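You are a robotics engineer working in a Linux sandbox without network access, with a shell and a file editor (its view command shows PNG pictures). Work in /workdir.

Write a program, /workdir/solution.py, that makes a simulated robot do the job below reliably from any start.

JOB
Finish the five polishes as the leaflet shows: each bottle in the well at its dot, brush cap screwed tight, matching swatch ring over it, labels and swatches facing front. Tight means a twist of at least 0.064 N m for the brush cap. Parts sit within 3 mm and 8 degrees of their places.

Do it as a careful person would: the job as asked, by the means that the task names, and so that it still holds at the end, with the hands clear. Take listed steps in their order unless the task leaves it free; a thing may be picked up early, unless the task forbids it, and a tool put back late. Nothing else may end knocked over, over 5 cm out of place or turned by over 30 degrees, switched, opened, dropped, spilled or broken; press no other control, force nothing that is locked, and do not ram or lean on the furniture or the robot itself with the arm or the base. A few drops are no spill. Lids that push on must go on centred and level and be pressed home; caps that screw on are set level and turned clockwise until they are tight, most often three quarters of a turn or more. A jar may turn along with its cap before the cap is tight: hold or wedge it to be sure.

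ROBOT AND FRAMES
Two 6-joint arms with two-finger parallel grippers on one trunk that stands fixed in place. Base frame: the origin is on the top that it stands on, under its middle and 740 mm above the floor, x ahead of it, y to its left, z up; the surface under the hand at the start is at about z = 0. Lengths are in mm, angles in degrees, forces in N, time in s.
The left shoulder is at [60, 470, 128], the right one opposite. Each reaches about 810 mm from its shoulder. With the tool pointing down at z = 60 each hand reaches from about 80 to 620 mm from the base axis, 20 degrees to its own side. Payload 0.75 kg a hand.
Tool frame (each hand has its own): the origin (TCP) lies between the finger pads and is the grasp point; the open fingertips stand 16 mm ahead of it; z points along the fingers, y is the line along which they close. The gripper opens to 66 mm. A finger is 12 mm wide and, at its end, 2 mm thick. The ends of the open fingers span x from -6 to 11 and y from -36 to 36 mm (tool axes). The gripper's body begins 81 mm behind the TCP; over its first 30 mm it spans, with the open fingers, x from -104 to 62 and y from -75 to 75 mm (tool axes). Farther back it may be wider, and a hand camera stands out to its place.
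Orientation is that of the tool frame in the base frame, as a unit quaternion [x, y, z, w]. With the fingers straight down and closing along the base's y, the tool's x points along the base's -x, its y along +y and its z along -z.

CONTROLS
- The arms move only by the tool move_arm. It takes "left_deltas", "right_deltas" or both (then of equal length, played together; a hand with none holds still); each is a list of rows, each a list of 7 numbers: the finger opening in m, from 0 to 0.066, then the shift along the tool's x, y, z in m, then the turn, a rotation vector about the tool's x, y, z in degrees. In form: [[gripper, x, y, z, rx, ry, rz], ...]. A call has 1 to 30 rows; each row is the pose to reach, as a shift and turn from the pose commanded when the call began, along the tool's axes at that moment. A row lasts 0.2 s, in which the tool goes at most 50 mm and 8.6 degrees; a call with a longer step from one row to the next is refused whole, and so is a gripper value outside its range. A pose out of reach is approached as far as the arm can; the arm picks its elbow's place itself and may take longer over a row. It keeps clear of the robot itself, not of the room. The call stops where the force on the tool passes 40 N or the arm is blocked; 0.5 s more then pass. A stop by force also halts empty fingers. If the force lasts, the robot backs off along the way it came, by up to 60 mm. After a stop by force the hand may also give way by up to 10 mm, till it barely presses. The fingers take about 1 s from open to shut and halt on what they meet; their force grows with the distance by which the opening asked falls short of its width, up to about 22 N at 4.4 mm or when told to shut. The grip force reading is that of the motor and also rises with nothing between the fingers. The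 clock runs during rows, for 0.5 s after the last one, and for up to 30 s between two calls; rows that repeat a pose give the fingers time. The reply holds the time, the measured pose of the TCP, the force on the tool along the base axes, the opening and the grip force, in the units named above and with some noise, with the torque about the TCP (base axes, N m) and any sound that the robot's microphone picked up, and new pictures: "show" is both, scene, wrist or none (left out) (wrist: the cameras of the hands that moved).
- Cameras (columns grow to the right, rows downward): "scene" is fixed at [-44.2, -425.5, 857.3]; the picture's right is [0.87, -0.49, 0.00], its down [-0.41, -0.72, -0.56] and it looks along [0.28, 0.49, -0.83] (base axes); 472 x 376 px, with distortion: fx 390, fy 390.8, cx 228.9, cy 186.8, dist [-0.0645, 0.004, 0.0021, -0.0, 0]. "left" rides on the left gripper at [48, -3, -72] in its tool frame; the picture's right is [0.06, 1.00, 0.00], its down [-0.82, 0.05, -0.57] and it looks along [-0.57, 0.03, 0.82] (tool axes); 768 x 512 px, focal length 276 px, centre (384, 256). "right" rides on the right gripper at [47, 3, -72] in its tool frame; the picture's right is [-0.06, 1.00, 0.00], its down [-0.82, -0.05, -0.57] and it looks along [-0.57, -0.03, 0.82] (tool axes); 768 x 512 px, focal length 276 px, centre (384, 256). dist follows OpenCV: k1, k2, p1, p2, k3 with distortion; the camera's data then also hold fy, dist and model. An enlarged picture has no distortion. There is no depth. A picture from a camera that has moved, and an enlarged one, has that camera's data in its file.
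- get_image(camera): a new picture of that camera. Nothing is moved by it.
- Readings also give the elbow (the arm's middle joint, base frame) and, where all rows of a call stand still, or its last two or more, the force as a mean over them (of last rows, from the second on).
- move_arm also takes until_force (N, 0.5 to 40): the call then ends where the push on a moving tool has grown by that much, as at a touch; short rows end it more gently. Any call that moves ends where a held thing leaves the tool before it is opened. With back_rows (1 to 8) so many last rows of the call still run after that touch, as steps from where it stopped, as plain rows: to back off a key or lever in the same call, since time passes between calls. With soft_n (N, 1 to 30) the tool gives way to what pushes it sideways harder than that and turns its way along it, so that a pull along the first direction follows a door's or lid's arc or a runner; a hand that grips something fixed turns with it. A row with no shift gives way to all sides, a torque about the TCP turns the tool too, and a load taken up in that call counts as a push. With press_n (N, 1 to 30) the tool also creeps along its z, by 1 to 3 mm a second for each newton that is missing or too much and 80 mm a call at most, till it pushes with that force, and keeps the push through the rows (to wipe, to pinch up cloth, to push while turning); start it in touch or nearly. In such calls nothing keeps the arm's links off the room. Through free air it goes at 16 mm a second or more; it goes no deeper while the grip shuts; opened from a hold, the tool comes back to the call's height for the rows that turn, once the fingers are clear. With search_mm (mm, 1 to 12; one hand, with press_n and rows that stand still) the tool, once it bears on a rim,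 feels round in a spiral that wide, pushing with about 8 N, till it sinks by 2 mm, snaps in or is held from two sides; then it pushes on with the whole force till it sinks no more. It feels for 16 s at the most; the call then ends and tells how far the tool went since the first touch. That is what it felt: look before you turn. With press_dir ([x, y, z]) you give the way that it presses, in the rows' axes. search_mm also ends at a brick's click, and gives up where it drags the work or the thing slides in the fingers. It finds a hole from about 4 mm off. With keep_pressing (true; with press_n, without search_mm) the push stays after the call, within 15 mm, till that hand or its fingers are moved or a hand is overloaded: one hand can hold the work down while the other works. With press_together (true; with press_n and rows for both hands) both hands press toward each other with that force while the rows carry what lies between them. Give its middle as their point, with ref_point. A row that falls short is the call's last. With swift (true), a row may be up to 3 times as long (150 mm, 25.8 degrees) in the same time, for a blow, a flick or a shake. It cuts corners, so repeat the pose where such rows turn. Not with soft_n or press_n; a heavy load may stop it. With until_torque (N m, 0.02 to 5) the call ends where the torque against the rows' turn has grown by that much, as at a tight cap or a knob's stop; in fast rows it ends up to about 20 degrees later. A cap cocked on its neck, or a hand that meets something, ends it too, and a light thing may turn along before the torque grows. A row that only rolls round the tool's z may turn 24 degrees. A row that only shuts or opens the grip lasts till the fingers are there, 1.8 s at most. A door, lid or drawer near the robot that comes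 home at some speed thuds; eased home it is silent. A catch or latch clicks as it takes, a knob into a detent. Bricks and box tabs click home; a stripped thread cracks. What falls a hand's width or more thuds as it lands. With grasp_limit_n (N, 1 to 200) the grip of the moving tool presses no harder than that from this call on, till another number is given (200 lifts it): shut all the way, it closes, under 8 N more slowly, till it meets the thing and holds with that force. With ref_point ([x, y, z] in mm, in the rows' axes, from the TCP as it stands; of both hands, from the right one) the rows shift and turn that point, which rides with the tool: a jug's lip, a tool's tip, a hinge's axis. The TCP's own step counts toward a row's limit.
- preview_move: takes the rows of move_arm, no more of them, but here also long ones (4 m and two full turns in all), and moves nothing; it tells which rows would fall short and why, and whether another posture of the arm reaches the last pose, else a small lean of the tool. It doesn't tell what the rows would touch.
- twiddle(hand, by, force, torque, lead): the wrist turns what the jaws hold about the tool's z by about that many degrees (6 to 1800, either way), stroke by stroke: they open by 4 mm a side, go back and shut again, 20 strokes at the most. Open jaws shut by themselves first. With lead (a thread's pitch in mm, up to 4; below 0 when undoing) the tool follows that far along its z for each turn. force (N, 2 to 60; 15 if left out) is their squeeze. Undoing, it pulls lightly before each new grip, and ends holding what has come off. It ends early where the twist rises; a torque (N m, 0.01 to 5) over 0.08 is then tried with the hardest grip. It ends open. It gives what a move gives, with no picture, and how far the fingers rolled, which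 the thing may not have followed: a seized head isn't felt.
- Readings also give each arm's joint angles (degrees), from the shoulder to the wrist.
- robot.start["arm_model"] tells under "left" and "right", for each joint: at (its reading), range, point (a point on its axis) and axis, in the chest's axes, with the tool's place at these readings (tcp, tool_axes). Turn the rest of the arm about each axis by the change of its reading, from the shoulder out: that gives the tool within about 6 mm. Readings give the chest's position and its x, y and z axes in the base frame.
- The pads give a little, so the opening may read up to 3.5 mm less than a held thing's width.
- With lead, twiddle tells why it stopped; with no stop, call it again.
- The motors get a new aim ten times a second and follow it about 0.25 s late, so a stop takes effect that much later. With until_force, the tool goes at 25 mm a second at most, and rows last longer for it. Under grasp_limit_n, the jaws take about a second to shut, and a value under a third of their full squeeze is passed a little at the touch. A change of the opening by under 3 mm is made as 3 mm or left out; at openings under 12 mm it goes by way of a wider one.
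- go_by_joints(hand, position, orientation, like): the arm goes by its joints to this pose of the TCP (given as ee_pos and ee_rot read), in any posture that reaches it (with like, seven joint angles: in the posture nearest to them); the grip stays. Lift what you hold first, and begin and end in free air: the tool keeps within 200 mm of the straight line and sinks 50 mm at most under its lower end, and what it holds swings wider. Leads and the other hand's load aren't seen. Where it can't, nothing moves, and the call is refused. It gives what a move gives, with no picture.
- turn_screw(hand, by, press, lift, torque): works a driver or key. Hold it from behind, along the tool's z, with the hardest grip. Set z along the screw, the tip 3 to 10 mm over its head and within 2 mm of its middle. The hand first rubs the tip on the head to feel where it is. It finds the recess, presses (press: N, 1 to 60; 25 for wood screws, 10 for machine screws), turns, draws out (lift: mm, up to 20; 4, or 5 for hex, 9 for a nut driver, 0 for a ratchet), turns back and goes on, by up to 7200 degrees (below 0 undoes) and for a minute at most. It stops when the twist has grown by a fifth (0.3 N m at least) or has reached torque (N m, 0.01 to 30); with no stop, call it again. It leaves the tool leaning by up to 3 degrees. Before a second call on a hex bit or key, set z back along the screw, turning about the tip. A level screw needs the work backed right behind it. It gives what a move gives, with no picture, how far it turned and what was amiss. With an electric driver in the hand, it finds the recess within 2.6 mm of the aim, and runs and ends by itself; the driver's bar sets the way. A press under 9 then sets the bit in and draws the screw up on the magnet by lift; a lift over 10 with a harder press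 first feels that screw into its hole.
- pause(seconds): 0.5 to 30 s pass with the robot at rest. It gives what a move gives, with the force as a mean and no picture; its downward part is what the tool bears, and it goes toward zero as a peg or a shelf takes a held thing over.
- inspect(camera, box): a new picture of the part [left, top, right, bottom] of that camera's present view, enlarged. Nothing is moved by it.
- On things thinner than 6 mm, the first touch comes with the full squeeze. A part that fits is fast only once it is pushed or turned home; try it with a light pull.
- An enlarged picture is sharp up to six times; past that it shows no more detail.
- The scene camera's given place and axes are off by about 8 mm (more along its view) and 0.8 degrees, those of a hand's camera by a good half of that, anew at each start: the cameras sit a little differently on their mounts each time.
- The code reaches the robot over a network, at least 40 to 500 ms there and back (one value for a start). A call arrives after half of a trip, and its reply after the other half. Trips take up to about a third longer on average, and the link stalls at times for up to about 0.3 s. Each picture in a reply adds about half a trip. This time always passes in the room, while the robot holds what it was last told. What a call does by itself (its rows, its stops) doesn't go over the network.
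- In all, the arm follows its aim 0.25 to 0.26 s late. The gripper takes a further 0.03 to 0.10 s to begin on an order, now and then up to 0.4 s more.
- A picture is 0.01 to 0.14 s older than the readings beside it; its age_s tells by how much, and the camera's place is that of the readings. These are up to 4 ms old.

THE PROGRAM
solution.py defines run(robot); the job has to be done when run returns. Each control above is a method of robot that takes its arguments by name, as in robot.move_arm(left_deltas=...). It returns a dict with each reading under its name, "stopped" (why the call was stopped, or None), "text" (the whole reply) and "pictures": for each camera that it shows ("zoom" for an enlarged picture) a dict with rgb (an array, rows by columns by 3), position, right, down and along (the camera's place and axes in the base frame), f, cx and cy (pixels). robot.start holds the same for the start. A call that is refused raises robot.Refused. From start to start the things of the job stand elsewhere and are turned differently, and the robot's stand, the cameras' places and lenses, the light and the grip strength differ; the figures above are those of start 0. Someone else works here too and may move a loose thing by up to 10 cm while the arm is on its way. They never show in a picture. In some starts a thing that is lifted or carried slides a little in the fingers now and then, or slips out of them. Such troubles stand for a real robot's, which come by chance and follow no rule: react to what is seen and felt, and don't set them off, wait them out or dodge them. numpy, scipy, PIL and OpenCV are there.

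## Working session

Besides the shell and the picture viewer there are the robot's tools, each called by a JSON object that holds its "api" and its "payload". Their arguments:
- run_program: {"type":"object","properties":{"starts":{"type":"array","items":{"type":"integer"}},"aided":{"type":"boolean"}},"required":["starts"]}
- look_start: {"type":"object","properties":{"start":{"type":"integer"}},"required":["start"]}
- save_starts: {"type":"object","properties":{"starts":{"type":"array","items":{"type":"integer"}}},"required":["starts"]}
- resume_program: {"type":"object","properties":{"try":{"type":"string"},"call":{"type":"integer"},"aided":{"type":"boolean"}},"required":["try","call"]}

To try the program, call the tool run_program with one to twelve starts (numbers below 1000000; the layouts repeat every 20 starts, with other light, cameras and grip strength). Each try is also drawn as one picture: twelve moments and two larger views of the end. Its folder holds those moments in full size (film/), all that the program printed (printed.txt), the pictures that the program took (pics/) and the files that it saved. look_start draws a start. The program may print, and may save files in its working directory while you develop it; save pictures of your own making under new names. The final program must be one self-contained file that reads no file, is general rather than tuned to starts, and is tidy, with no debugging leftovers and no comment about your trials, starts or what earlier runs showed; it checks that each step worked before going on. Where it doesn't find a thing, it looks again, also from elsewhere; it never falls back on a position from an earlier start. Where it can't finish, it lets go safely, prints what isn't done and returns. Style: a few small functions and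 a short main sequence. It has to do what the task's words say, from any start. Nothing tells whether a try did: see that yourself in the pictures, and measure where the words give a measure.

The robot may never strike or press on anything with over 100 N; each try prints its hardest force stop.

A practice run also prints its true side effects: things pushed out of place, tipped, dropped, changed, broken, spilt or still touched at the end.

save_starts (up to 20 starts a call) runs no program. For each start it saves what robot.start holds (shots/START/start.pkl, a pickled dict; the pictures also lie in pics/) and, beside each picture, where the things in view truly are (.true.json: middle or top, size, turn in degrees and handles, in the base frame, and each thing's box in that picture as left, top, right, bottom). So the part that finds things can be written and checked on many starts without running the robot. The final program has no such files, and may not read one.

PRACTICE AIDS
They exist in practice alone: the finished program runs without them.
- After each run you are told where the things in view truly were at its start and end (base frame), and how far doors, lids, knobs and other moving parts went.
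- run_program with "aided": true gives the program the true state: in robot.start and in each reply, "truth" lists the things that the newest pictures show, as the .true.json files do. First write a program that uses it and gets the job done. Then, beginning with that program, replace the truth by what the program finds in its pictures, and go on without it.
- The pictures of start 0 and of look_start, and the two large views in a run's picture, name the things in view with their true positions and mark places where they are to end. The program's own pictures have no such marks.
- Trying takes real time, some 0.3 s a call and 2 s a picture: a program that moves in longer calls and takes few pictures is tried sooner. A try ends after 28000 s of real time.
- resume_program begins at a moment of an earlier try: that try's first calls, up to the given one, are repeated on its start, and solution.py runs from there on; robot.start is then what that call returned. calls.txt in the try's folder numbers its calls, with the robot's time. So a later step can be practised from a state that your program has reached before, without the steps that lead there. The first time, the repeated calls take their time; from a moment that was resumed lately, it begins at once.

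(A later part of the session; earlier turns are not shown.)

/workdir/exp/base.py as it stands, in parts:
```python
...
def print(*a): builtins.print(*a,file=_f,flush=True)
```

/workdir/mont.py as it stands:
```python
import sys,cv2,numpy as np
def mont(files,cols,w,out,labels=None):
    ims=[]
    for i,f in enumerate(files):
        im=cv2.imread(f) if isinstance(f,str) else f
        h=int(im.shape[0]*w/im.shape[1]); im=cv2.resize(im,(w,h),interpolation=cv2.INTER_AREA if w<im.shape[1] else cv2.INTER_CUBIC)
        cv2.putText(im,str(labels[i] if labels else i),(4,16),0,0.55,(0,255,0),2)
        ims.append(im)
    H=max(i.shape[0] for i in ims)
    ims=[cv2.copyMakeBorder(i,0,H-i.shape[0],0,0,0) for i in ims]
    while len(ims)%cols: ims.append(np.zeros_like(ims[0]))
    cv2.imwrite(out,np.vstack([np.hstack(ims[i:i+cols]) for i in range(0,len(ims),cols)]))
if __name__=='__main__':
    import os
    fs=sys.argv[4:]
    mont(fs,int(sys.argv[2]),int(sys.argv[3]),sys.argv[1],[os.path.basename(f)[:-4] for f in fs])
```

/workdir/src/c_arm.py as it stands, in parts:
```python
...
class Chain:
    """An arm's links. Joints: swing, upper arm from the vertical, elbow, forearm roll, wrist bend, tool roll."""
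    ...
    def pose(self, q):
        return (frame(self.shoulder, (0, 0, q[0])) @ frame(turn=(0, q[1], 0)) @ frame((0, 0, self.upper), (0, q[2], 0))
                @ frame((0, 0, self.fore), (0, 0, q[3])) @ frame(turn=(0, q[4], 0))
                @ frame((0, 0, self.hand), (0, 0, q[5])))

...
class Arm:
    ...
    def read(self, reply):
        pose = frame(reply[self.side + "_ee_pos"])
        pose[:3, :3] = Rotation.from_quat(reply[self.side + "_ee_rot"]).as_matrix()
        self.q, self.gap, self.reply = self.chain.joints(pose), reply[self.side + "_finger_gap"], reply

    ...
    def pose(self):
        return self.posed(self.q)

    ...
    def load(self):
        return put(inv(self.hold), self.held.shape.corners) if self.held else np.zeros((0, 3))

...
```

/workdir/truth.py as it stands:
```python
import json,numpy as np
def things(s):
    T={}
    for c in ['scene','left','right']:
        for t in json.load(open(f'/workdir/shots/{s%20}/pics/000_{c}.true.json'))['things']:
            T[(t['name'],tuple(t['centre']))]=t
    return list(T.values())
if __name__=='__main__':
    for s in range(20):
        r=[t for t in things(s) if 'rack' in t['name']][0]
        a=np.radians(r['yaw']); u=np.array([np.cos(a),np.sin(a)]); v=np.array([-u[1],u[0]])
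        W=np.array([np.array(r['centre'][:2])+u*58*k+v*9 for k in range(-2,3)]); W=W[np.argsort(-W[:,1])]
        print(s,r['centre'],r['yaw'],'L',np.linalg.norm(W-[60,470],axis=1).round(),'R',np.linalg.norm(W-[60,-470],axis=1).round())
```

```bash
cd /workdir && sed -n 1,150p fake.py
```

```text
"""Crude stand-in for the simulator: for catching exceptions and logic errors only."""
import sys, os, pickle, time, colorsys
sys.path.insert(0, '/workdir')
exec(open('/workdir/solution.py').read())
from truth import things
RGB = dict(red=(190, 25, 30), yellow=(225, 195, 40), teal=(25, 150, 145), purple=(110, 50, 160), pink=(235, 130, 180), gold=(190, 140, 70))
class Refused(Exception): pass
class Thing:
    def __init__(s, shape, colour, pose): s.shape, s.colour, s.pose, s.turned, s.on = shape, colour, pose, 0, None
class Fake:
    Refused = Refused
    def __init__(s, n, events=()):
        s.rng = np.random.default_rng(n); s.events = dict(events); s.n = 0; s.grabs = 0
        s.start = pickle.load(open(f'/workdir/shots/{n % 20}/start.pkl', 'rb')); T = things(n); s.t = 0
        P = lambda t, z: frame((*t['centre'][:2], z), (0, 0, t['yaw']))
        s.rack = P([t for t in T if 'rack' in t['name']][0], 0); s.things = []
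        for c, t in zip(s.rng.permutation(Rack.colours), [t for t in T if 'bottle' in t['name']]): s.things.append(Thing(Bottle, c, P(t, 6)))
        for c, t in zip(s.rng.permutation(Rack.colours), [t for t in T if 'ring' in t['name']]): s.things.append(Thing(Ring, c, P(t, 6) @ frame((0, 2, 0))))
        for t in [t for t in T if 'cap' in t['name']]:
            s.things.append(Thing(Cap, 'gold', P(t, 38) if t['tilt'] < 9 else frame(t['centre'], (0, 0, t['yaw'] + 90)) @ frame(turn=(91, 0, 0)) @ frame((0, 0, -3))))
        row = sorted((t.pose[:3, 3] * (1, 1, 0) for t in s.things if t.shape is Cap and tilt_of(t.pose) < 9), key=lambda p: p[1]); x, y, _ = row[-1] - row[0]
        s.holder = put(frame(row[0], (0, 0, np.degrees(np.arctan2(y, x)))), grid((-20, np.hypot(x, y) + 20), (-14.5, 14.5), (0, 38)))
        s.arms = {}
        for side in ('left', 'right'):
            a = Arm(s, side, None); a.err = s.rng.normal(size=6) * (.4, .5, .5, 1.5, 1.5, 1.5); a.tm = a.given_mount @ frame(s.rng.normal(size=3) * 2, s.rng.normal(size=3) * .2)
            a.thing = None; a.gap = 66; a.tz = 0; s.arms[side] = a
        print('things', len(s.things))
    def true(s, a): return a.chain.pose(a.q + a.err)
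    def support(s, t):
        """lowest z of origin"""
        p = t.pose[:3, 3]; r = put(inv(s.rack), p); inrack = (abs(r[:2]) < Rack.half[:2] + 10).all()
        if tilt_of(t.pose) > 45: return 14
        if t.shape is Bottle:
            if inrack:
                d = abs(Rack.wells[:, :2] - r[:2]).max(1); return 9.3 if d.min() < 2.5 or p[2] < 19 else 21
            return 6 if p[0] > 215 and abs(p[1]) > 150 else 0
        for b in s.things:
            if b.shape is Bottle and b is not t and put(inv(s.rack), b.pose[:3, 3])[2] < 22 and b.pose[2, 3] > 8:
                d = norm((b.pose[:3, 3] - p)[:2]); z = b.pose[2, 3]
                if t.shape is Cap and d < 8:
                    if d < .9 or t.on is b: return z + 42 - 5 * min(t.turned, 720) / 720
                    return z + 47
                if t.shape is Ring and d < 10: return z + 36 if d < 2.5 or p[2] < z + 68 else z + 71
        if t.shape is Cap: return 38 if p[0] > 215 and p[1] < -120 else 28
        return 21 if inrack else 6 if p[0] > 215 and abs(p[1]) > 150 else 0
    def move_arm(s, left_deltas=None, right_deltas=None, until_torque=None, **k):
        side = 'left' if left_deltas is not None else 'right'; rows = np.array(left_deltas or right_deltas); a = s.arms[side]; stopped = None
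        if 'press_n' in k: rows = np.array([np.r_[rows[0, 0], np.array(k['press_dir']) * .002 * i, 0, 0, 0] for i in range(1, 9)])
        steps = np.diff(np.vstack([np.zeros(7), rows]), axis=0)[:, 1:]
        if len(rows) > 30 or len(rows) < 1 or rows[:, 0].max() > .066 or rows[:, 0].min() < 0: raise Refused('rows %d' % len(rows))
        for i, st in enumerate(steps):
            if norm(st[:3]) > .05 or norm(st[3:]) > (24 if norm(st[:5]) < 1e-9 else 8.6): print('REFUSED', i, st); raise Refused('long row')
        p0 = a.chain.pose(a.aim); a.tz = 0
        for row in rows:
            s.t += .2; aim = a.chain.joints(p0 @ frame(row[1:4] * 1000, row[4:]))
            if (aim < Chain.low - 8).any() or (aim > Chain.high + 8).any(): print('LIMIT', side, aim)
            a.aim = aim; sag, band = a.chain.play(aim); q5 = a.q[5]
            a.q = np.clip(a.q, aim - sag - band, aim - sag + band) + s.rng.normal(size=6) * .02 * (abs(row[1:]).max() > 0); t = a.thing
            if t:
                if t.shape is Cap and t.on:
                    t.turned += max(a.q[5] - q5, 0); a.tz = .065 if t.turned < 720 else .25
                    if until_torque and t.turned > 720: stopped = 'torque'; a.aim = a.q; break
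                    t.pose[2, 3] = s.support(t)
                else:
                    t.pose = s.true(a) @ inv(t.hold); pen = s.support(t) - t.pose[2, 3]
                    if pen > 0: a.q = a.chain.joints(raised(s.true(a), pen)) - a.err; t.pose = s.true(a) @ inv(t.hold)
                    if t.shape is Cap:
                        for b in s.things:
                            if b.shape is Bottle and norm((b.pose - t.pose)[:2, 3]) < 3 and t.pose[2, 3] < b.pose[2, 3] + 42.5: t.on = b
                    if s.events.get(('drop', s.grabs)) and t.pose[2, 3] > 70:
                        s.events.pop(('drop', s.grabs)); a.thing = None; a.gap = 0; stopped = 'the held thing left the tool'; a.aim = a.q; print('DROP', t.shape.name)
                        t.pose = frame((*t.pose[:2, 3] + s.rng.normal(size=2) * 10, 0), (0, 0, s.rng.uniform(0, 360))) @ (standing(6) if t.shape is Ring else lying(14 if t.shape is Cap else 21)); break
        o = rows[-1, 0] * 1000
        if a.thing and o > a.gap + 1:
            t, a.thing = a.thing, None; t.pose = level(t.pose); t.pose[2, 3] = s.support(t); r = put(inv(s.rack), t.pose[:3, 3])
            if t.shape is Bottle and t.pose[2, 3] == 9.3:
                w = Rack.wells[abs(Rack.wells[:, 0] - r[0]).argmin()]; t.pose[:3, 3] = put(s.rack, w + np.clip(r - w, -.9, .9))
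            for b in s.things:
                if t.shape is not Bottle and b.shape is Bottle and norm((b.pose - t.pose)[:2, 3]) < 4 and t.pose[2, 3] < b.pose[2, 3] + 44: t.pose[:2, 3] = b.pose[:2, 3]
        if not a.thing:
            tool = s.true(a); before, a.gap = a.gap, o
            for t in sorted(s.things, key=lambda t: -t.shape.width) if o < 5 < before else []:
                pts = put(inv(tool) @ t.pose, grid([0], [0], np.arange(0, t.shape.height, 1.)))
                k = norm(pts - (3, 0, 8), axis=1).argmin()
                if abs(pts[k] - (3, 0, 8))[[0, 2]].max() < 7.5 + 3 * (tilt_of(t.pose) > 45) and abs(pts[k, 1]) < 8:
                    if t.on and t.turned < 90: t.on = t.on
                    if not t.on: t.pose = frame(-tool[:3, 1] * pts[k, 1]) @ t.pose
                    a.thing, t.hold, a.gap = t, inv(t.pose) @ tool, t.shape.width - 1; s.grabs += not t.on; s.t += 1
                    if s.events.pop(('shove', s.grabs), None):
                        u = [u for u in s.things if u.shape is t.shape and u is not t and u.pose[2, 3] < 7][0]; u.pose = frame((-70, 30, -6)) @ u.pose; print('SHOVE', u.shape.name, u.colour)
                    break
        s.t += .9
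        return s.reply(stopped)
    def reply(s, stopped=None, pictures=None):
        r = dict(t=s.t, stopped=stopped, text='', pictures=pictures)
        for side, a in s.arms.items():
            p = a.chain.pose(a.q)
            r.update({side + '_ee_pos': p[:3, 3].round(1), side + '_ee_rot': Rotation.from_matrix(p[:3, :3]).as_quat().round(3), side + '_finger_gap': a.gap, side + '_force': np.zeros(3), side + '_joint angles': [0] * 7, side + '_torque': np.array([0, 0, a.tz])})
        return r
    def render(s, side, box=None):
        a = s.arms[side]; cam = s.true(a) @ a.tm; f, c = a.lens.focal, a.lens.centre; eye = cam[:3, 3]
        if box: z = 768 / (box[2] - box[0]); f, c = f * z, (c - box[:2] + .5) * z - .5
        im = np.full((512, 768, 3), (120, 125, 130), 'u1'); ci = inv(cam)
        def fill(points, colour):
            p = put(ci, points)
            if p[:, 2].min() < 3: p = p[p[:, 2] > 3]
            if len(p) < 3: return
            uv = np.clip(p[:, :2] / p[:, 2:] * f + c, -20000, 20000); h = cv2.convexHull(uv.astype('f4'))[:, 0]
            cv2.fillConvexPoly(big, ((h * 3 + 1) * 16).astype('i4'), tuple(int(x) for x in colour), cv2.LINE_8, 4)
        big = cv2.resize(im, None, fx=3, fy=3)
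        H = lambda *k: hoop(*k)[:, :3]
        fill(put(s.rack, grid((-150, 150), (-38.4, 38.4), (0, 21))), (150, 150, 150)); fill(put(s.rack, grid((-150, 150), (-38.4, 38.4), [21])), (200, 200, 200))
        for d, w, col in zip(Rack.dots, Rack.wells, Rack.colours):
            fill(put(s.rack, H(8.7, 21, 32, d[:2])), RGB[col]); fill(put(s.rack, grid((-15.85, 15.85), (-15.85, 15.85), [21]) + w * (1, 1, 0)), (130, 130, 130))
        fill(s.holder, (70, 70, 80))
        def key(t): return (-round(norm((t.pose[:3, 3] - eye)[:2]) / 12) if not any(t is b.thing for b in s.arms.values()) else 99, t.pose[2, 3] + (t.shape is Cap) * 5)
        def sort(t):
            base = [b for b in s.things if b.shape is Bottle and norm((b.pose - t.pose)[:2, 3]) < 6]
            return (key(base[0] if base and key(t)[0] < 99 else t)[0], key(t)[1])
        for t in sorted(s.things, key=sort):
            col = np.array(RGB[t.colour]); P = lambda p: put(t.pose, p); e = put(inv(t.pose), eye)
            if t.shape is Bottle:
                b = P(Bottle.body); b[:, 2] = np.maximum(b[:, 2], 21 if t.pose[2, 3] == 9.3 else 0); fill(b, col * .8); fill(P(rounded_square(13.5, 36)), col)
                if e[1] < -15: fill(P(grid((-11, 11), [-15], (14, 33))), (235, 235, 235))
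                fill(P(np.vstack([H(6.08, 36), H(6.08, 47)])), col * .55); fill(P(H(6.08, 47)), col * .9 + 20); fill(P(H(4.37, 47)), col * .3)
            if t.shape is Cap:
                if t.pose[2, 3] > 66 or tilt_of(t.pose) > 45: fill(P(np.vstack([H(1.4, -28 if t.pose[2, 3] > 84 or tilt_of(t.pose) > 45 else -8), H(1.4, 0)])), (20, 20, 20))
                fill(P(Cap.body), col * .8)
                if e[2] > 34: fill(P(H(7.2, 34, 32)), col * 1.15)
            if t.shape is Ring:
                if e[1] > 0: fill(P(Ring.swatch), col)
                for k in range(36):
                    a0, a1 = np.radians([k * 10, k * 10 + 10.5]); u = np.array([[np.cos(a0), np.sin(a0), 0], [np.cos(a1), np.sin(a1), 0]])
                    fill(P(np.vstack([u * r + (0, 0, z) for r in (9.75, 13.5) for z in (0, 9)])), (170, 170, 170))
                for k in range(36):
                    a0, a1 = np.radians([k * 10, k * 10 + 10.5]); u = np.array([[np.cos(a0), np.sin(a0), 0], [np.cos(a1), np.sin(a1), 0]])
                    fill(P(np.vstack([u * r + (0, 0, 9) for r in (9.75, 13.5)])), (225, 225, 225))
                if e[1] <= 0: fill(P(Ring.swatch), col)
        for sd in (1, -1): fill(put(s.true(a), np.vstack([Fingers.corners(a.gap), [[-25, a.gap / 2 + 8, -60], [13, a.gap / 2 + 25, -40]]]) * (1, sd, 1)), (15, 15, 15))
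        im = cv2.resize(big, (768, 512), interpolation=cv2.INTER_AREA); im = np.clip(im + s.rng.normal(size=im.shape) * 1.5, 0, 255).astype('u1')
        g = a.chain.pose(a.q) @ a.given_mount; s.t += .5
        return dict(rgb=im, position=g[:3, 3], right=g[:3, 0], down=g[:3, 1], along=g[:3, 2], f=f, cx=c[0], cy=c[1])
    def go_by_joints(s, hand, position, orientation, like):
        a = s.arms[hand]; p = frame(position); p[:3, :3] = Rotation.from_quat(orientation).as_matrix(); a.aim = a.chain.joints(p); return s.reply()
    def preview_move(s, **k): return s.reply()
    def get_image(s, camera): return s.reply(pictures={camera: s.render(camera)})
    def inspect(s, camera, box): return s.reply(pictures={'zoom': s.render(camera, box)})
if __name__ == '__main__':
    n = int(sys.argv[1]); os.makedirs(f'/workdir/fake/{n}', exist_ok=True); os.chdir(f'/workdir/fake/{n}'); os.system('rm -f v*.jpg'); DBG.f = open('log.txt', 'w')
    r = Fake(n, [((a.split(':')[0], int(a.split(':')[1])), 1) for a in sys.argv[2:]]); t0 = time.time(); run(r)
```

```bash
cd /workdir && sed -i 's/^    def preview_move(s, \*\*k): return s.reply()/    def pause(s, seconds): s.t += seconds; return s.reply()/' fake.py && timeout 300 python fake.py 5 2>&1 | grep -v BAD | tail -5; ls fake/5/*.pkl
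```

```text
things 15
5 sim 288 wall 1 calls 157
fake/5/log.pkl
fake/5/rec.pkl
```

{"api": "run_program", "payload": {"starts": [245,246,249]}}

```text
start 245: the program ran to its end; ended at 297 s after 157 calls; force stops 0; side effects: none; picture: runs/022_start245/film.png
truly, at the start (base frame, mm): house color rack middle [300.0, 39.0, 11.0], turned -83.0 degrees; house polish bottle middle [271.0, 439.0, 30.0], turned -81.0 degrees; house polish bottle middle [272.0, 371.0, 30.0], turned -95.0 degrees; house polish bottle middle [278.0, 303.0, 30.0], turned -84.0 degrees; house polish bottle middle [343.0, 409.0, 30.0], turned -92.0 degrees; house polish bottle middle [342.0, 350.0, 30.0], turned 108.0 degrees; swatch ring middle [261.0, -168.0, 19.0], turned -90.0 degrees; swatch ring middle [261.0, -214.0, 19.0], turned -90.0 degrees; swatch ring middle [261.0, -260.0, 19.0], turned -90.0 degrees; swatch ring middle [261.0, -306.0, 19.0], turned -90.0 degrees; swatch ring middle [261.0, -352.0, 19.0], turned -90.0 degrees; brush cap middle [330.0, -168.0, 41.0], turned -90.0 degrees; brush cap middle [330.0, -214.0, 41.0], turned -90.0 degrees; brush cap middle [330.0, -260.0, 41.0], turned -90.0 degrees; brush cap middle [330.0, -306.0, 41.0], turned -90.0 degrees; brush cap middle [330.0, -352.0, 41.0], turned -90.0 degrees
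truly, at the end (base frame, mm): house color rack middle [300.0, 39.0, 11.0], turned -83.0 degrees; house polish bottle middle [271.0, 439.0, 30.0], turned -81.0 degrees; house polish bottle middle [272.0, 371.0, 30.0], turned -95.0 degrees; house polish bottle middle [278.0, 303.0, 30.0], turned -84.0 degrees; house polish bottle middle [343.0, 409.0, 30.0], turned -92.0 degrees; house polish bottle middle [342.0, 350.0, 30.0], turned 108.0 degrees; swatch ring middle [261.0, -168.0, 19.0], turned -90.0 degrees; swatch ring middle [261.0, -214.0, 19.0], turned -90.0 degrees; swatch ring middle [261.0, -260.0, 19.0], turned -90.0 degrees; swatch ring middle [261.0, -306.0, 19.0], turned -90.0 degrees; brush cap middle [330.0, -168.0, 41.0], turned -90.0 degrees; polish set leaflet middle [534.0, 55.0, 133.0], turned -98.0 degrees; bottle board middle [309.0, 372.0, 3.0], turned -87.0 degrees; brush board middle [295.0, -260.0, 19.0], turned -90.0 degrees

start 246: the program ran to its end; ended at 291 s after 158 calls; force stops 0; side effects: none; picture: runs/022_start246/film.png
truly, at the start (base frame, mm): house color rack middle [367.0, 47.0, 11.0], turned 95.0 degrees; house polish bottle middle [289.0, 421.0, 30.0], turned -91.0 degrees; house polish bottle middle [279.0, 354.0, 30.0], turned -105.0 degrees; house polish bottle middle [274.0, 286.0, 30.0], turned -94.0 degrees; house polish bottle middle [355.0, 380.0, 30.0], turned -102.0 degrees; house polish bottle middle [346.0, 309.0, 30.0], turned -88.0 degrees; swatch ring middle [258.0, -156.0, 19.0], turned -92.0 degrees; swatch ring middle [256.0, -202.0, 19.0], turned -92.0 degrees; swatch ring middle [255.0, -248.0, 19.0], turned -92.0 degrees; swatch ring middle [253.0, -294.0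, 19.0], turned -92.0 degrees; swatch ring middle [251.0, -340.0, 19.0], turned -92.0 degrees; brush cap middle [327.0, -159.0, 41.0], turned -92.0 degrees; brush cap middle [325.0, -205.0, 41.0], turned -92.0 degrees; brush cap middle [323.0, -251.0, 41.0], turned -92.0 degrees; brush cap middle [322.0, -296.0, 41.0], turned -92.0 degrees; brush cap middle [320.0, -342.0, 41.0], turned -92.0 degrees
truly, at the end (base frame, mm): house color rack middle [367.0, 47.0, 11.0], turned 95.0 degrees; house polish bottle middle [289.0, 421.0, 30.0], turned -91.0 degrees; house polish bottle middle [279.0, 354.0, 30.0], turned -105.0 degrees; house polish bottle middle [274.0, 286.0, 30.0], turned -94.0 degrees; house polish bottle middle [355.0, 380.0, 30.0], turned -102.0 degrees; house polish bottle middle [346.0, 309.0, 30.0], turned -88.0 degrees; swatch ring middle [258.0, -156.0, 19.0], turned -92.0 degrees; swatch ring middle [256.0, -202.0, 19.0], turned -92.0 degrees; swatch ring middle [255.0, -248.0, 19.0], turned -92.0 degrees; swatch ring middle [253.0, -294.0, 19.0], turned -92.0 degrees; swatch ring middle [251.0, -340.0, 19.0], turned -92.0 degrees; brush cap middle [327.0, -159.0, 41.0], turned -92.0 degrees; brush cap middle [325.0, -205.0, 41.0], turned -92.0 degrees; brush cap middle [323.0, -251.0, 41.0], turned -92.0 degrees; brush cap middle [322.0, -296.0, 41.0], turned -92.0 degrees; brush cap middle [320.0, -342.0, 41.0], turned -92.0 degrees

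start 249: the program ran to its end; ended at 304 s after 158 calls; force stops 0; side effects: none; picture: runs/022_start249/film.png
truly, at the start (base frame, mm): house color rack middle [336.0, 67.0, 11.0], turned -94.0 degrees; house polish bottle middle [264.0, 439.0, 30.0], turned -90.0 degrees; house polish bottle middle [255.0, 371.0, 30.0], turned -104.0 degrees; house polish bottle middle [265.0, 310.0, 30.0], turned -32.0 degrees; house polish bottle middle [336.0, 408.0, 30.0], turned 64.0 degrees; house polish bottle middle [323.0, 328.0, 30.0], turned -87.0 degrees; swatch ring middle [277.0, -159.0, 19.0], turned -89.0 degrees; swatch ring middle [277.0, -205.0, 19.0], turned -89.0 degrees; swatch ring middle [278.0, -251.0, 19.0], turned -89.0 degrees; swatch ring middle [278.0, -297.0, 19.0], turned -89.0 degrees; swatch ring middle [279.0, -343.0, 19.0], turned -89.0 degrees; brush cap middle [346.0, -159.0, 41.0], turned -89.0 degrees; brush cap middle [346.0, -205.0, 41.0], turned -89.0 degrees; brush cap middle [347.0, -251.0, 41.0], turned -89.0 degrees; brush cap middle [347.0, -297.0, 41.0], turned -89.0 degrees; brush cap middle [348.0, -343.0, 41.0], turned -89.0 degrees
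truly, at the end (base frame, mm): house color rack middle [336.0, 67.0, 11.0], turned -94.0 degrees; house polish bottle middle [264.0, 439.0, 30.0], turned -90.0 degrees; house polish bottle middle [255.0, 371.0, 30.0], turned -104.0 degrees; house polish bottle middle [265.0, 310.0, 30.0], turned -32.0 degrees; house polish bottle middle [336.0, 408.0, 30.0], turned 64.0 degrees; house polish bottle middle [323.0, 328.0, 30.0], turned -87.0 degrees; swatch ring middle [277.0, -159.0, 19.0], turned -89.0 degrees; swatch ring middle [277.0, -205.0, 19.0], turned -89.0 degrees; swatch ring middle [278.0, -251.0, 19.0], turned -89.0 degrees; swatch ring middle [278.0, -297.0, 19.0], turned -89.0 degrees; swatch ring middle [279.0, -343.0, 19.0], turned -89.0 degrees; brush cap middle [346.0, -159.0, 41.0], turned -89.0 degrees; brush cap middle [346.0, -205.0, 41.0], turned -89.0 degrees; brush cap middle [347.0, -251.0, 41.0], turned -89.0 degrees; brush cap middle [347.0, -297.0, 41.0], turned -89.0 degrees; brush cap middle [348.0, -343.0, 41.0], turned -89.0 degrees
```

```bash
cd /workdir && cat > a7.py <<'E'
exec(open('/workdir/rv.py').read())
np.set_printoptions(precision=2, suppress=True, linewidth=200)
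st = pickle.load(open('shots/0/start.pkl','rb')); c = Chain(st, 'right')
for s in (245, 246, 249):
    R = pickle.load(open(f'runs/022_start{s}/rec.pkl', 'rb')); n = len(R)//2
    for P in (R[:n], R[n:]):
        print(s, 'q', P[0]['q'].round())
        if s == 245 and P[0] is R[0]:
            for a, b in zip(P[:17], P[1:17]): print('  ', b['tag'], b['p'] - a['p'], (b['j'] - a['j'])[[0,1,3,4,5,6]], b['F'])
        cr = np.array([b['p'] - a['p'] for a, b in zip(P[:17], P[1:17]) if b['tag'] == 'creep']); print('  creep rms', np.sqrt((cr**2).mean(0)), 'max', abs(cr).max())
        for name in ('fast', 'slow', 'big'):
            E = [(r, a, b) for a, r, b in zip(P, P[1:], P[2:]) if r['tag'] == name]
            e = np.array([r['j'][[4, 5]] * (np.sign(np.round(r['j'][4] / r['q'][3])), 1) - r['aim'][3:5] for r, a, b in E])
            big = np.array([(r['j'] - a['j'])[[0, 1, 3]] for r, a, b in E])
            p = np.array([r['p'] - c.pose(np.r_[P[0]['q'][:3], r['aim'][3:]])[:3, 3] for r, a, b in E])
            cr = np.array([b['p'] - r['p'] for r, a, b in E if b['tag'] == 'creep'])
            dn = np.array([b['p'] - r['p'] - (lambda v: v / v[2] * (b['p'] - r['p'])[2])((c.pose(r['q'] + (0, .5, 0, 0, 0, 0)) - c.pose(r['q']))[:3, 3]) for r, a, b in E if b['tag'] == 'down'])
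            dz = np.array([(b['p'] - r['p'])[2] for r, a, b in E if b['tag'] == 'down'])
            print('  ', name, 'joint err sd', e.std(0), 'mean', e.mean(0), 'xy sd', p.std(0)[:2], 'creep', abs(cr).max(0), 'down dev', np.sqrt((dn**2).mean(0))[:2], 'dz', dz)
E
python a7.py
```

```text
245 q [ 54.  41.  57.  20.  79. -85.]
   creep [-0.8  0.2 -1.4] [ 0.   0.   0.4  0.2 -0.3 -0.2] [3.3, 4.3, 4.8]
   creep [0. 0. 0.] [0. 0. 0. 0. 0. 0.] [3.3, 4.0, 3.9]
   creep [ 0.  -0.  -0.1] [0. 0. 0. 0. 0. 0.] [2.9, 4.1, 4.5]
   creep [0. 0. 0.] [0. 0. 0. 0. 0. 0.] [3.4, 4.4, 4.1]
   plain [ 1.3  1.  -0.4] [ 0.   0.1  0.   0.  -0.5 -0.1] [3.4, 4.4, 4.3]
   creep [ 0.1  0.1 -0. ] [0. 0. 0. 0. 0. 0.] [4.0, 4.0, 3.8]
   creep [0. 0. 0.] [0. 0. 0. 0. 0. 0.] [3.5, 4.8, 4.7]
   creep [0. 0. 0.] [0. 0. 0. 0. 0. 0.] [3.9, 4.8, 4.3]
   plain [ 2.5 -0.4 -0.9] [ 0.  -0.1  0.  -0.8 -0.4  0. ] [-1.1, -1.9, 3.3]
   creep [ 0.1 -0.1 -0. ] [ 0.   0.   0.  -0.1  0.   0. ] [-3.1, -4.2, 1.2]
   creep [0. 0. 0.] [0. 0. 0. 0. 0. 0.] [-3.2, -3.4, 1.7]
   creep [0. 0. 0.] [0. 0. 0. 0. 0. 0.] [-2.6, -4.1, 0.7]
   plain [ 2.1  0.4 -0.7] [ 0.   0.   0.1 -0.3 -0.5 -0.2] [-1.3, -2.6, 2.0]
   creep [ 0.3 -0.2 -0.1] [ 0.   0.   0.  -0.2  0.   0. ] [-2.3, -3.6, 1.8]
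   creep [0. 0. 0.] [0. 0. 0. 0. 0. 0.] [-3.2, -4.7, 2.4]
   creep [0. 0. 0.] [0. 0. 0. 0. 0. 0.] [-4.0, -3.2, 1.1]
  creep rms [0.24 0.09 0.39] max 1.400000000000034
   fast joint err sd [0.13 0.16] mean [-0.2  -0.26] xy sd [0.51 0.55] creep [0.  0.  0.2] down dev [0.36 0.26] dz [-4.6 -4.7 -7.6 -5.1]
   slow joint err sd [0.11 0.08] mean [-0.29 -0.2 ] xy sd [0.61 0.56] creep [0.  0.  0.1] down dev [0.41 0.32] dz [-5.7 -4.  -4.6 -5.7]
   big joint err sd [0.04 0.1 ] mean [-0.23 -0.21] xy sd [0.29 0.25] creep [0. 0. 0.] down dev [0.28 0.1 ] dz [-3.4 -8.  -5.8 -4.9]
245 q [63. 53. 37.  0. 71. -0.]
  creep rms [0.07 0.04 0.09] max 0.3000000000000682
   fast joint err sd [0.14 0.1 ] mean [-0.12  0.11] xy sd [0.31 0.38] creep [0.  0.  0.1] down dev [0.35 1.02] dz [-8.6 -2.8 -9.7 -3.7]
   slow joint err sd [0.13 0.16] mean [-0.03 -0.01] xy sd [0.38 0.66] creep [0.1 0.1 0.1] down dev [0.43 0.46] dz [-4.  -8.5 -4.7 -7. ]
   big joint err sd [0.1  0.11] mean [-0.03 -0.36] xy sd [0.55 0.54] creep [0. 0. 0.] down dev [0.68 0.78] dz [-9.7 -5.4 -8.9 -3.1]
246 q [  53.   50.   42.   14.  102. -134.]
  creep rms [0.04 0.11 0.04] max 0.39999999999994884
   fast joint err sd [0.1  0.19] mean [-0.24 -0.28] xy sd [0.32 0.39] creep [0. 0. 0.] down dev [0.24 0.1 ] dz [-6.3 -8.3 -4.1 -5. ]
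   slow joint err sd [0.06 0.24] mean [-0.27 -0.51] xy sd [0.49 0.51] creep [0.  0.  0.1] down dev [0.33 0.34] dz [ -4.6  -4.2  -3.5 -10.4]
   big joint err sd [0.09 0.13] mean [-0.27 -0.51] xy sd [0.34 0.55] creep [0.  0.  0.1] down dev [0.33 0.21] dz [-4.6 -5.3 -4.4 -8.1]
246 q [59. 33. 70. -5. 58. 15.]
  creep rms [0.11 0.2  0.19] max 0.7000000000000739
   fast joint err sd [0.04 0.11] mean [-0.01 -0.22] xy sd [0.29 0.48] creep [0. 0. 0.] down dev [0.53 0.6 ] dz [-4.8 -6.9 -6.4 -4. ]
   slow joint err sd [0.07 0.16] mean [ 0.09 -0.27] xy sd [0.41 0.43] creep [0. 0. 0.] down dev [0.49 0.77] dz [-6.2 -4.7 -7.5 -4.1]
   big joint err sd [0.11 0.18] mean [ 0.07 -0.3 ] xy sd [0.28 0.63] creep [0.  0.1 0. ] down dev [0.2  0.71] dz [-5.8 -4.5 -6.5 -4.6]
249 q [ 69.  52.  38. -17. 101. 123.]
  creep rms [0.1  0.13 0.07] max 0.3999999999998991
   fast joint err sd [0.06 0.17] mean [-0.04 -0.2 ] xy sd [0.15 0.32] creep [0. 0. 0.] down dev [0.17 0.34] dz [-8.1 -6.  -2.6 -6.7]
   slow joint err sd [0.08 0.12] mean [ 0.12 -0.39] xy sd [0.29 0.41] creep [0.2 0.  0.1] down dev [0.08 0.38] dz [-3.5 -5.  -3.3 -6.5]
   big joint err sd [0.08 0.19] mean [ 0.01 -0.28] xy sd [0.14 0.55] creep [0. 0. 0.] down dev [0.22 0.45] dz [-7.1 -7.2 -6.7 -4.9]
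249 q [ 55.  42.  55.  20.  79. -80.]
  creep rms [0.08 0.09 0.28] max 1.0000000000000853
   fast joint err sd [0.07 0.19] mean [-0.2  -0.25] xy sd [0.42 0.5 ] creep [0. 0. 0.] down dev [0.33 0.77] dz [-4.7 -4.4 -6.8 -2.6]
   slow joint err sd [0.12 0.1 ] mean [-0.24 -0.22] xy sd [0.31 0.37] creep [0.  0.  0.1] down dev [0.46 0.34] dz [-7.8 -5.2 -4.7 -5.5]
   big joint err sd [0.12 0.09] mean [-0.19 -0.29] xy sd [0.36 0.34] creep [0. 0. 0.] down dev [0.45 0.4 ] dz [-8.3 -4.9 -4.7 -6.1]
```

```bash
cd /workdir && for s in 123 136 139; do echo == $s; awk '/slipped|left the tool/{f=1} f&&n<34{print; n++}' runs/019_start$s/log.txt | grep -v "settle\|lined" | sed 's/  */ /g' | cut -c1-150; done
```

```text
== 123
 296 c190 v41 STOPPED left stopped in row 5 (left hand): the held thing left the tool; the commanded pose is now the measured one
 296 c190 v41 TROUBLE stopped in row 5 (left hand): the held thing left the tool; the commanded pose is now the measured one
 299 c193 v41 ===== stand_bottle red
 302 c195 v42 spot red bottle 0 0.47 [322.16 328.95 5.61]
 302 c195 v42 spot red bottle 1 0.60 [339.64 343.32 18.05]
 302 c195 v42 spot red bottle 2 0.20 [315.44 324.9 20.22]
 302 c195 v42 spot red bottle 3 0.48 [331.89 338.63 34.94]
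 306 c197 v43 spot red bottle 0 0.49 [320.54 328.23 9.49]
 306 c197 v43 spot red bottle 1 0.49 [338.46 343.29 18.55]
 306 c197 v43 spot red bottle 2 0.54 [316.98 326.33 19.07]
 306 c197 v43 spot red bottle 3 0.51 [339.35 346.19 34.61]
 311 c199 v44 spot red bottle 0 0.55 [323. 328.8 5.41]
 311 c199 v44 spot red bottle 1 0.58 [349.11 317.38 17.5 ]
 311 c199 v44 spot red bottle 2 0.49 [318.5 320.71 18.11]
 311 c199 v44 spot red bottle 3 0.56 [343.26 304.91 35.35]
 316 c201 v45 spot red bottle 0 0.43 [319.12 330.82 6.68]
 316 c201 v45 spot red bottle 1 0.68 [340.11 342.61 18.93]
 316 c201 v45 see red bottle 0.69 [-0.14 0.24 0.05 0.41 0.13 0.61]
 316 c201 v45 red bottle (array([340., 343., 19.]), -47, 92, False)
 316 c201 v45 PLAN red bottle 40 21.73 left lean 52.00 [-55.61 19.46 123.04 56.14 55.87 50.25]
 323 c203 v46 see red bottle 0.61 [ 0.18 -2.36 -8.37 0.89 0.46 -11.37]
 332 c210 v46 STOPPED left stopped in row 5 (left hand): the force on the tool passed its limit at 48 N (the readings are from after the stop); the co
 332 c210 v46 TROUBLE stopped in row 5 (left hand): the force on the tool passed its limit at 48 N (the readings are from after the stop); the command
 336 c213 v46 ===== stand_bottle red
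 336 c213 v46 PLAN red bottle 40 21.92 left lean 42.00 [ -57.66 28.66 116.54 58.91 68.93 -127.05]
 346 c216 v47 see red bottle 0.33 [-0.08 0.45 2.47 -0.99 -0.49 8.9 ]
 346 c216 v47 TROUBLE the red bottle is no longer where it was
 348 c218 v47 ===== stand_bottle red
 351 c220 v48 spot red bottle 0 0.44 [325.09 333.13 5.24]
 351 c220 v48 spot red bottle 1 0.64 [348.49 350.24 19.16]
 351 c220 v48 see red bottle 0.63 [-0.18 0.82 0.01 0.93 0.28 -0.11]
 351 c220 v48 red bottle (array([348., 350., 20.]), -52, 94, False)
 351 c220 v48 PLAN red bottle 40 22.16 left lean 52.00 [-54.44 22.64 119.92 55.57 60.03 54.67]
== 136
 58 c33 v12 STOPPED left stopped in row 8 (left hand): the held thing left the tool; the commanded pose is now the measured one
 58 c33 v12 TROUBLE stopped in row 8 (left hand): the held thing left the tool; the commanded pose is now the measured one
 60 c36 v12 ===== stand_bottle red
 64 c38 v13 spot red bottle 0 0.25 [324.36 160.33 7.18]
 64 c38 v13 spot red bottle 1 0.69 [307.73 164.69 21.94]
 64 c38 v13 see red bottle 0.72 [-0.58 1.83 -0.84 0.49 -0.02 0.15]
 64 c38 v13 red bottle (array([307., 164., 24.]), 84, 91, False)
 64 c38 v13 TROUBLE neither hand can take the red bottle
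 68 c40 v13 ===== stand_bottle red
 68 c40 v13 TROUBLE neither hand can take the red bottle
 72 c42 v13 ===== stand_bottle red
 72 c42 v13 TROUBLE neither hand can take the red bottle
 75 c44 v13 ===== stand_bottle red
 75 c44 v13 TROUBLE neither hand can take the red bottle
 78 c46 v13 ===== stand_bottle red
 78 c46 v13 TROUBLE neither hand can take the red bottle
 86 c51 v13 ===== stand_bottle yellow
 86 c51 v13 PLAN yellow bottle 40 3.21 left lean 0.00 [-27.18 21.35 102.95 -2.04 55.15 -25.48]
 89 c53 v14 see yellow bottle 0.02 [-8.05 5.42 1.14 0.01 0.02 5.94]
 89 c53 v14 TROUBLE the yellow bottle is no longer where it was
 91 c55 v14 ===== stand_bottle yellow
 93 c57 v15 spot yellow bottle 0 0.94 [389.39 337.52 9.9 ]
 93 c57 v15 see yellow bottle 0.95 [-0.23 0.3 0.86 0.17 0.09 -0.43]
 93 c57 v15 yellow bottle (array([389., 337., 11.]), 75, 1, False)
 99 c59 v16 see red bottle 0.00 [-0.93 -1.38 2.88 0.47 0.01 0.36]
 99 c59 v16 see yellow bottle 0.97 [ 2.08 -3.02 -2.15 0.25 -0.1 -0.33]
 99 c59 v16 see purple bottle 0.00 [ 2.56 0.06 0.74 -0.06 -0.01 -0.48]
 102 c61 v17 see red bottle 0.74 [-0.73 -0.02 3.09 0.41 -0.58 -0.26]
 102 c61 v17 see yellow bottle 0.92 [ 0.47 1.15 -0.39 0.12 0.16 0.74]
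 102 c61 v17 see purple bottle 0.83 [ 2.18 0.74 1.06 -0.11 0.32 0.5 ]
 110 c64 v18 see red bottle 0.00 [-4.04 -0.23 -3.47 0. 0. 0. ]
 110 c64 v18 see yellow bottle 0.97 [-2.26 -0.27 -0.04 -0.06 -0.11 0.44]
 110 c64 v18 see purple bottle 0.56 [-0.44 -1.34 -0.83 0.01 -0.14 -0.63]
 113 c66 v19 see red bottle 0.65 [ 1.83 1.27 0.3 0.16 -0.3 -0.63]
== 139
 232 c122 v27 STOPPED left stopped in row 6 (left hand): the held thing left the tool; the commanded pose is now the measured one
 232 c122 v27 TROUBLE stopped in row 6 (left hand): the held thing left the tool; the commanded pose is now the measured one
 236 c125 v27 ===== stand_bottle yellow
 237 c127 v28 spot yellow bottle 0 0.34 [327.02 424.4 7.38]
 237 c127 v28 spot yellow bottle 1 0.52 [313.32 447.85 18.41]
 237 c127 v28 spot yellow bottle 2 0.34 [324.44 414.26 21.34]
 237 c127 v28 spot yellow bottle 3 0.55 [310.87 441.27 34.4 ]
 242 c129 v29 spot yellow bottle 0 0.27 [621.44 111.8 5.62]
 242 c129 v29 spot yellow bottle 1 0.53 [348.46 443.42 19.56]
 242 c129 v29 spot yellow bottle 2 0.27 [327.47 412.89 22.28]
 242 c129 v29 spot yellow bottle 3 0.47 [330.6 397.04 38.12]
 246 c131 v30 spot yellow bottle 0 0.13 [545.71 224.12 5.83]
 246 c131 v30 spot yellow bottle 1 0.43 [348.26 437.46 17.57]
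 246 c131 v30 spot yellow bottle 2 0.14 [304.86 405.42 20.38]
 246 c131 v30 spot yellow bottle 3 0.46 [328.54 398.18 36.31]
 250 c133 v31 spot yellow bottle 0 0.32 [336.18 424.24 4.79]
 250 c133 v31 spot yellow bottle 1 0.70 [332.61 408.1 21.21]
 250 c133 v31 see yellow bottle 0.71 [ 0.07 0.93 0. -0.26 0.24 0.28]
 250 c133 v31 yellow bottle (array([333., 408., 22.]), -159, 85, False)
 250 c133 v31 PLAN yellow bottle 40 21.73 left lean 45.00 [ 24.5 10.99 133.62 -54.14 53.3 -47.04]
 259 c135 v32 see yellow bottle 0.59 [ 2.94 1.85 -3.26 4.85 -0.87 -4.53]
 268 c141 v32 gap 29.70 [ 1.21 -2.37 -0.01 0.38 0.41 -0.17]
 282 c145 v33 in hand yellow bottle 0.67 [ 0.03 -2.65 -1.05 5.58 -0.84 0.74]
 292 c152 v33 lowered -3 [0.31 0.1 6.8 ] [3.6, 1.3, 11.3]
 292 c152 v33 TROUBLE the yellow bottle does not go in
 295 c154 v33 ===== stand_bottle yellow
 298 c156 v34 in hand yellow bottle 0.81 [ 1. -3.85 -0.83 -6.52 -0.26 1.4 ]
 301 c158 v34 lowered -3 [ 1.31 -0.94 4.42] [-0.4, 1.6, 7.1]
 307 c162 v35 see yellow bottle 0.90 [ 0.04 0.42 0.46 -0.01 -0.1 0.15]
 323 c167 v36 see yellow bottle 0.99 [-2.85 0.24 -1.31 0.09 -0.12 -0.52]
 327 c169 v37 see yellow bottle 0.97 [ 0.45 -0.03 -0.73 0.03 0.21 0.76]
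```

```bash
cd /workdir && python - <<'E'
from mont import mont
mont('view/m.png', 3, 500, ['runs/019_start123/v042.jpg','runs/019_start123/v046.jpg','runs/019_start136/v013.jpg','runs/019_start139/v028.jpg','runs/019_start139/v031.jpg','runs/019_start139/v032.jpg'])
E
cat mont.py | head -20; grep -n "lying\|tilt" truth.py | head
```

```text
import sys,cv2,numpy as np
def mont(files,cols,w,out,labels=None):
    ims=[]
    for i,f in enumerate(files):
        im=cv2.imread(f) if isinstance(f,str) else f
        h=int(im.shape[0]*w/im.shape[1]); im=cv2.resize(im,(w,h),interpolation=cv2.INTER_AREA if w<im.shape[1] else cv2.INTER_CUBIC)
        cv2.putText(im,str(labels[i] if labels else i),(4,16),0,0.55,(0,255,0),2)
        ims.append(im)
    H=max(i.shape[0] for i in ims)
    ims=[cv2.copyMakeBorder(i,0,H-i.shape[0],0,0,0) for i in ims]
    while len(ims)%cols: ims.append(np.zeros_like(ims[0]))
    cv2.imwrite(out,np.vstack([np.hstack(ims[i:i+cols]) for i in range(0,len(ims),cols)]))
if __name__=='__main__':
    import os
    fs=sys.argv[4:]
    mont(fs,int(sys.argv[2]),int(sys.argv[3]),sys.argv[1],[os.path.basename(f)[:-4] for f in fs])[ WARN:0@0.012] global loadsave.cpp:275 findDecoder imread_('v'): can't open/read file: check file path/integrity
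Traceback (most recent call last):
  File "<stdin>", line 2, in <module>
  File "/workdir/mont.py", line 6, in mont
    h=int(im.shape[0]*w/im.shape[1]); im=cv2.resize(im,(w,h),interpolation=cv2.INTER_AREA if w<im.shape[1] else cv2.INTER_CUBIC)
          ^^^^^^^^
AttributeError: 'NoneType' object has no attribute 'shape'
```

View /workdir/view/m.png

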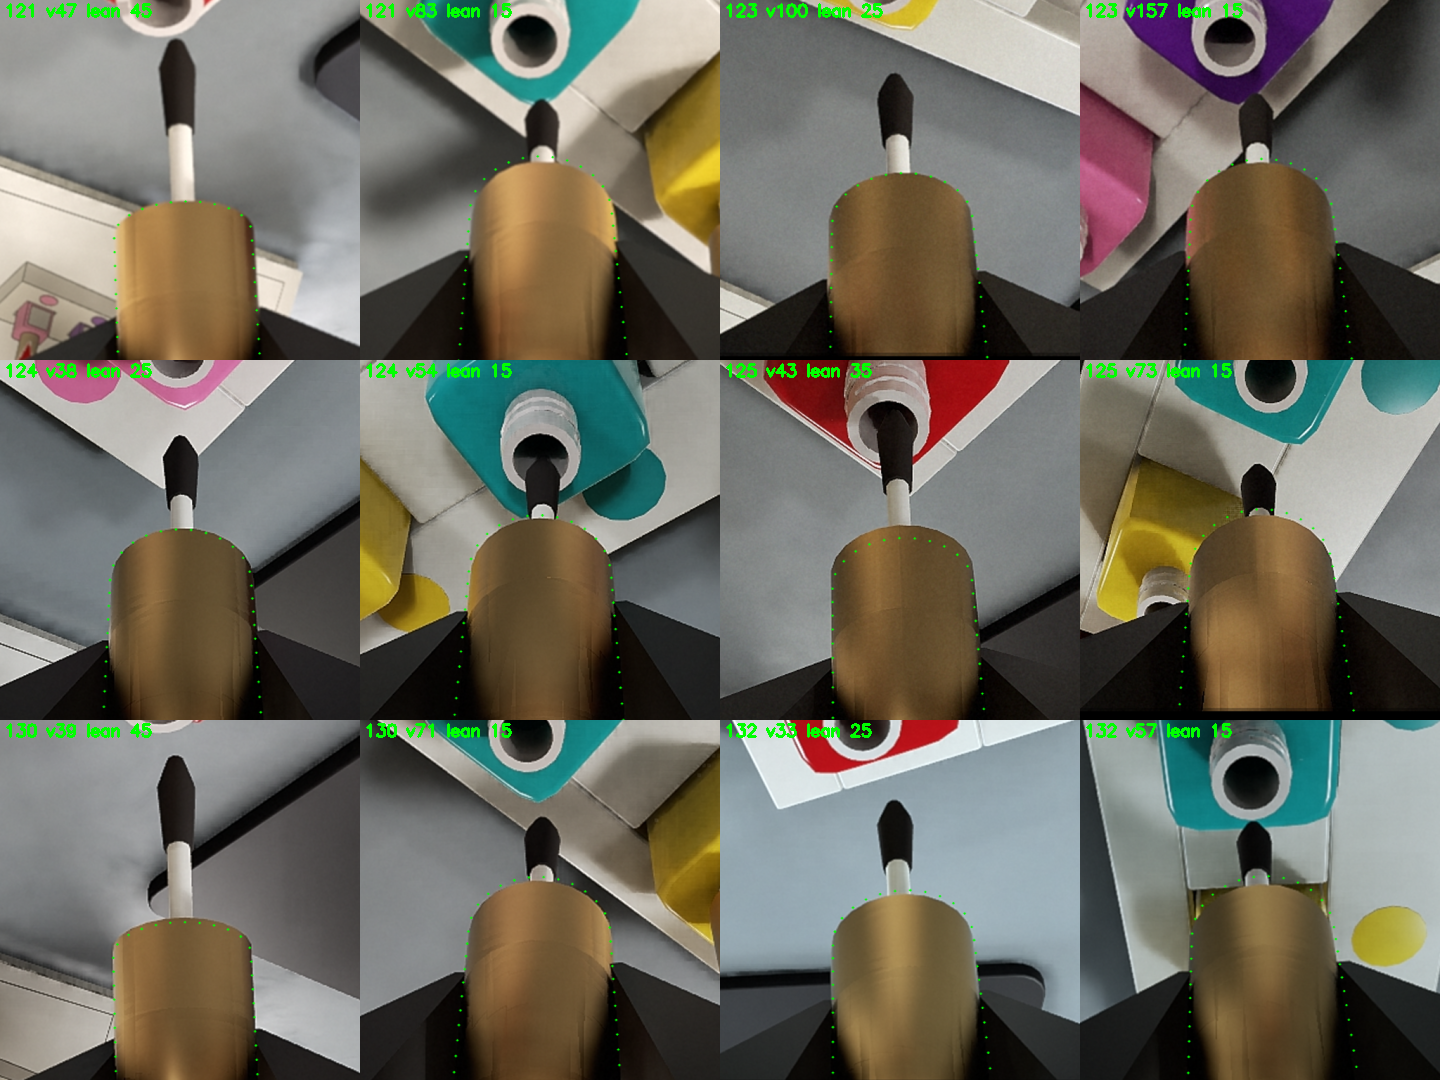

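```bash
cd /workdir && python mont.py view/m.png 3 440 runs/019_start123/v042.jpg runs/019_start123/v046.jpg runs/019_start136/v013.jpg runs/019_start139/v028.jpg runs/019_start139/v031.jpg runs/019_start139/v032.jpg
```

```text
(no output)
```

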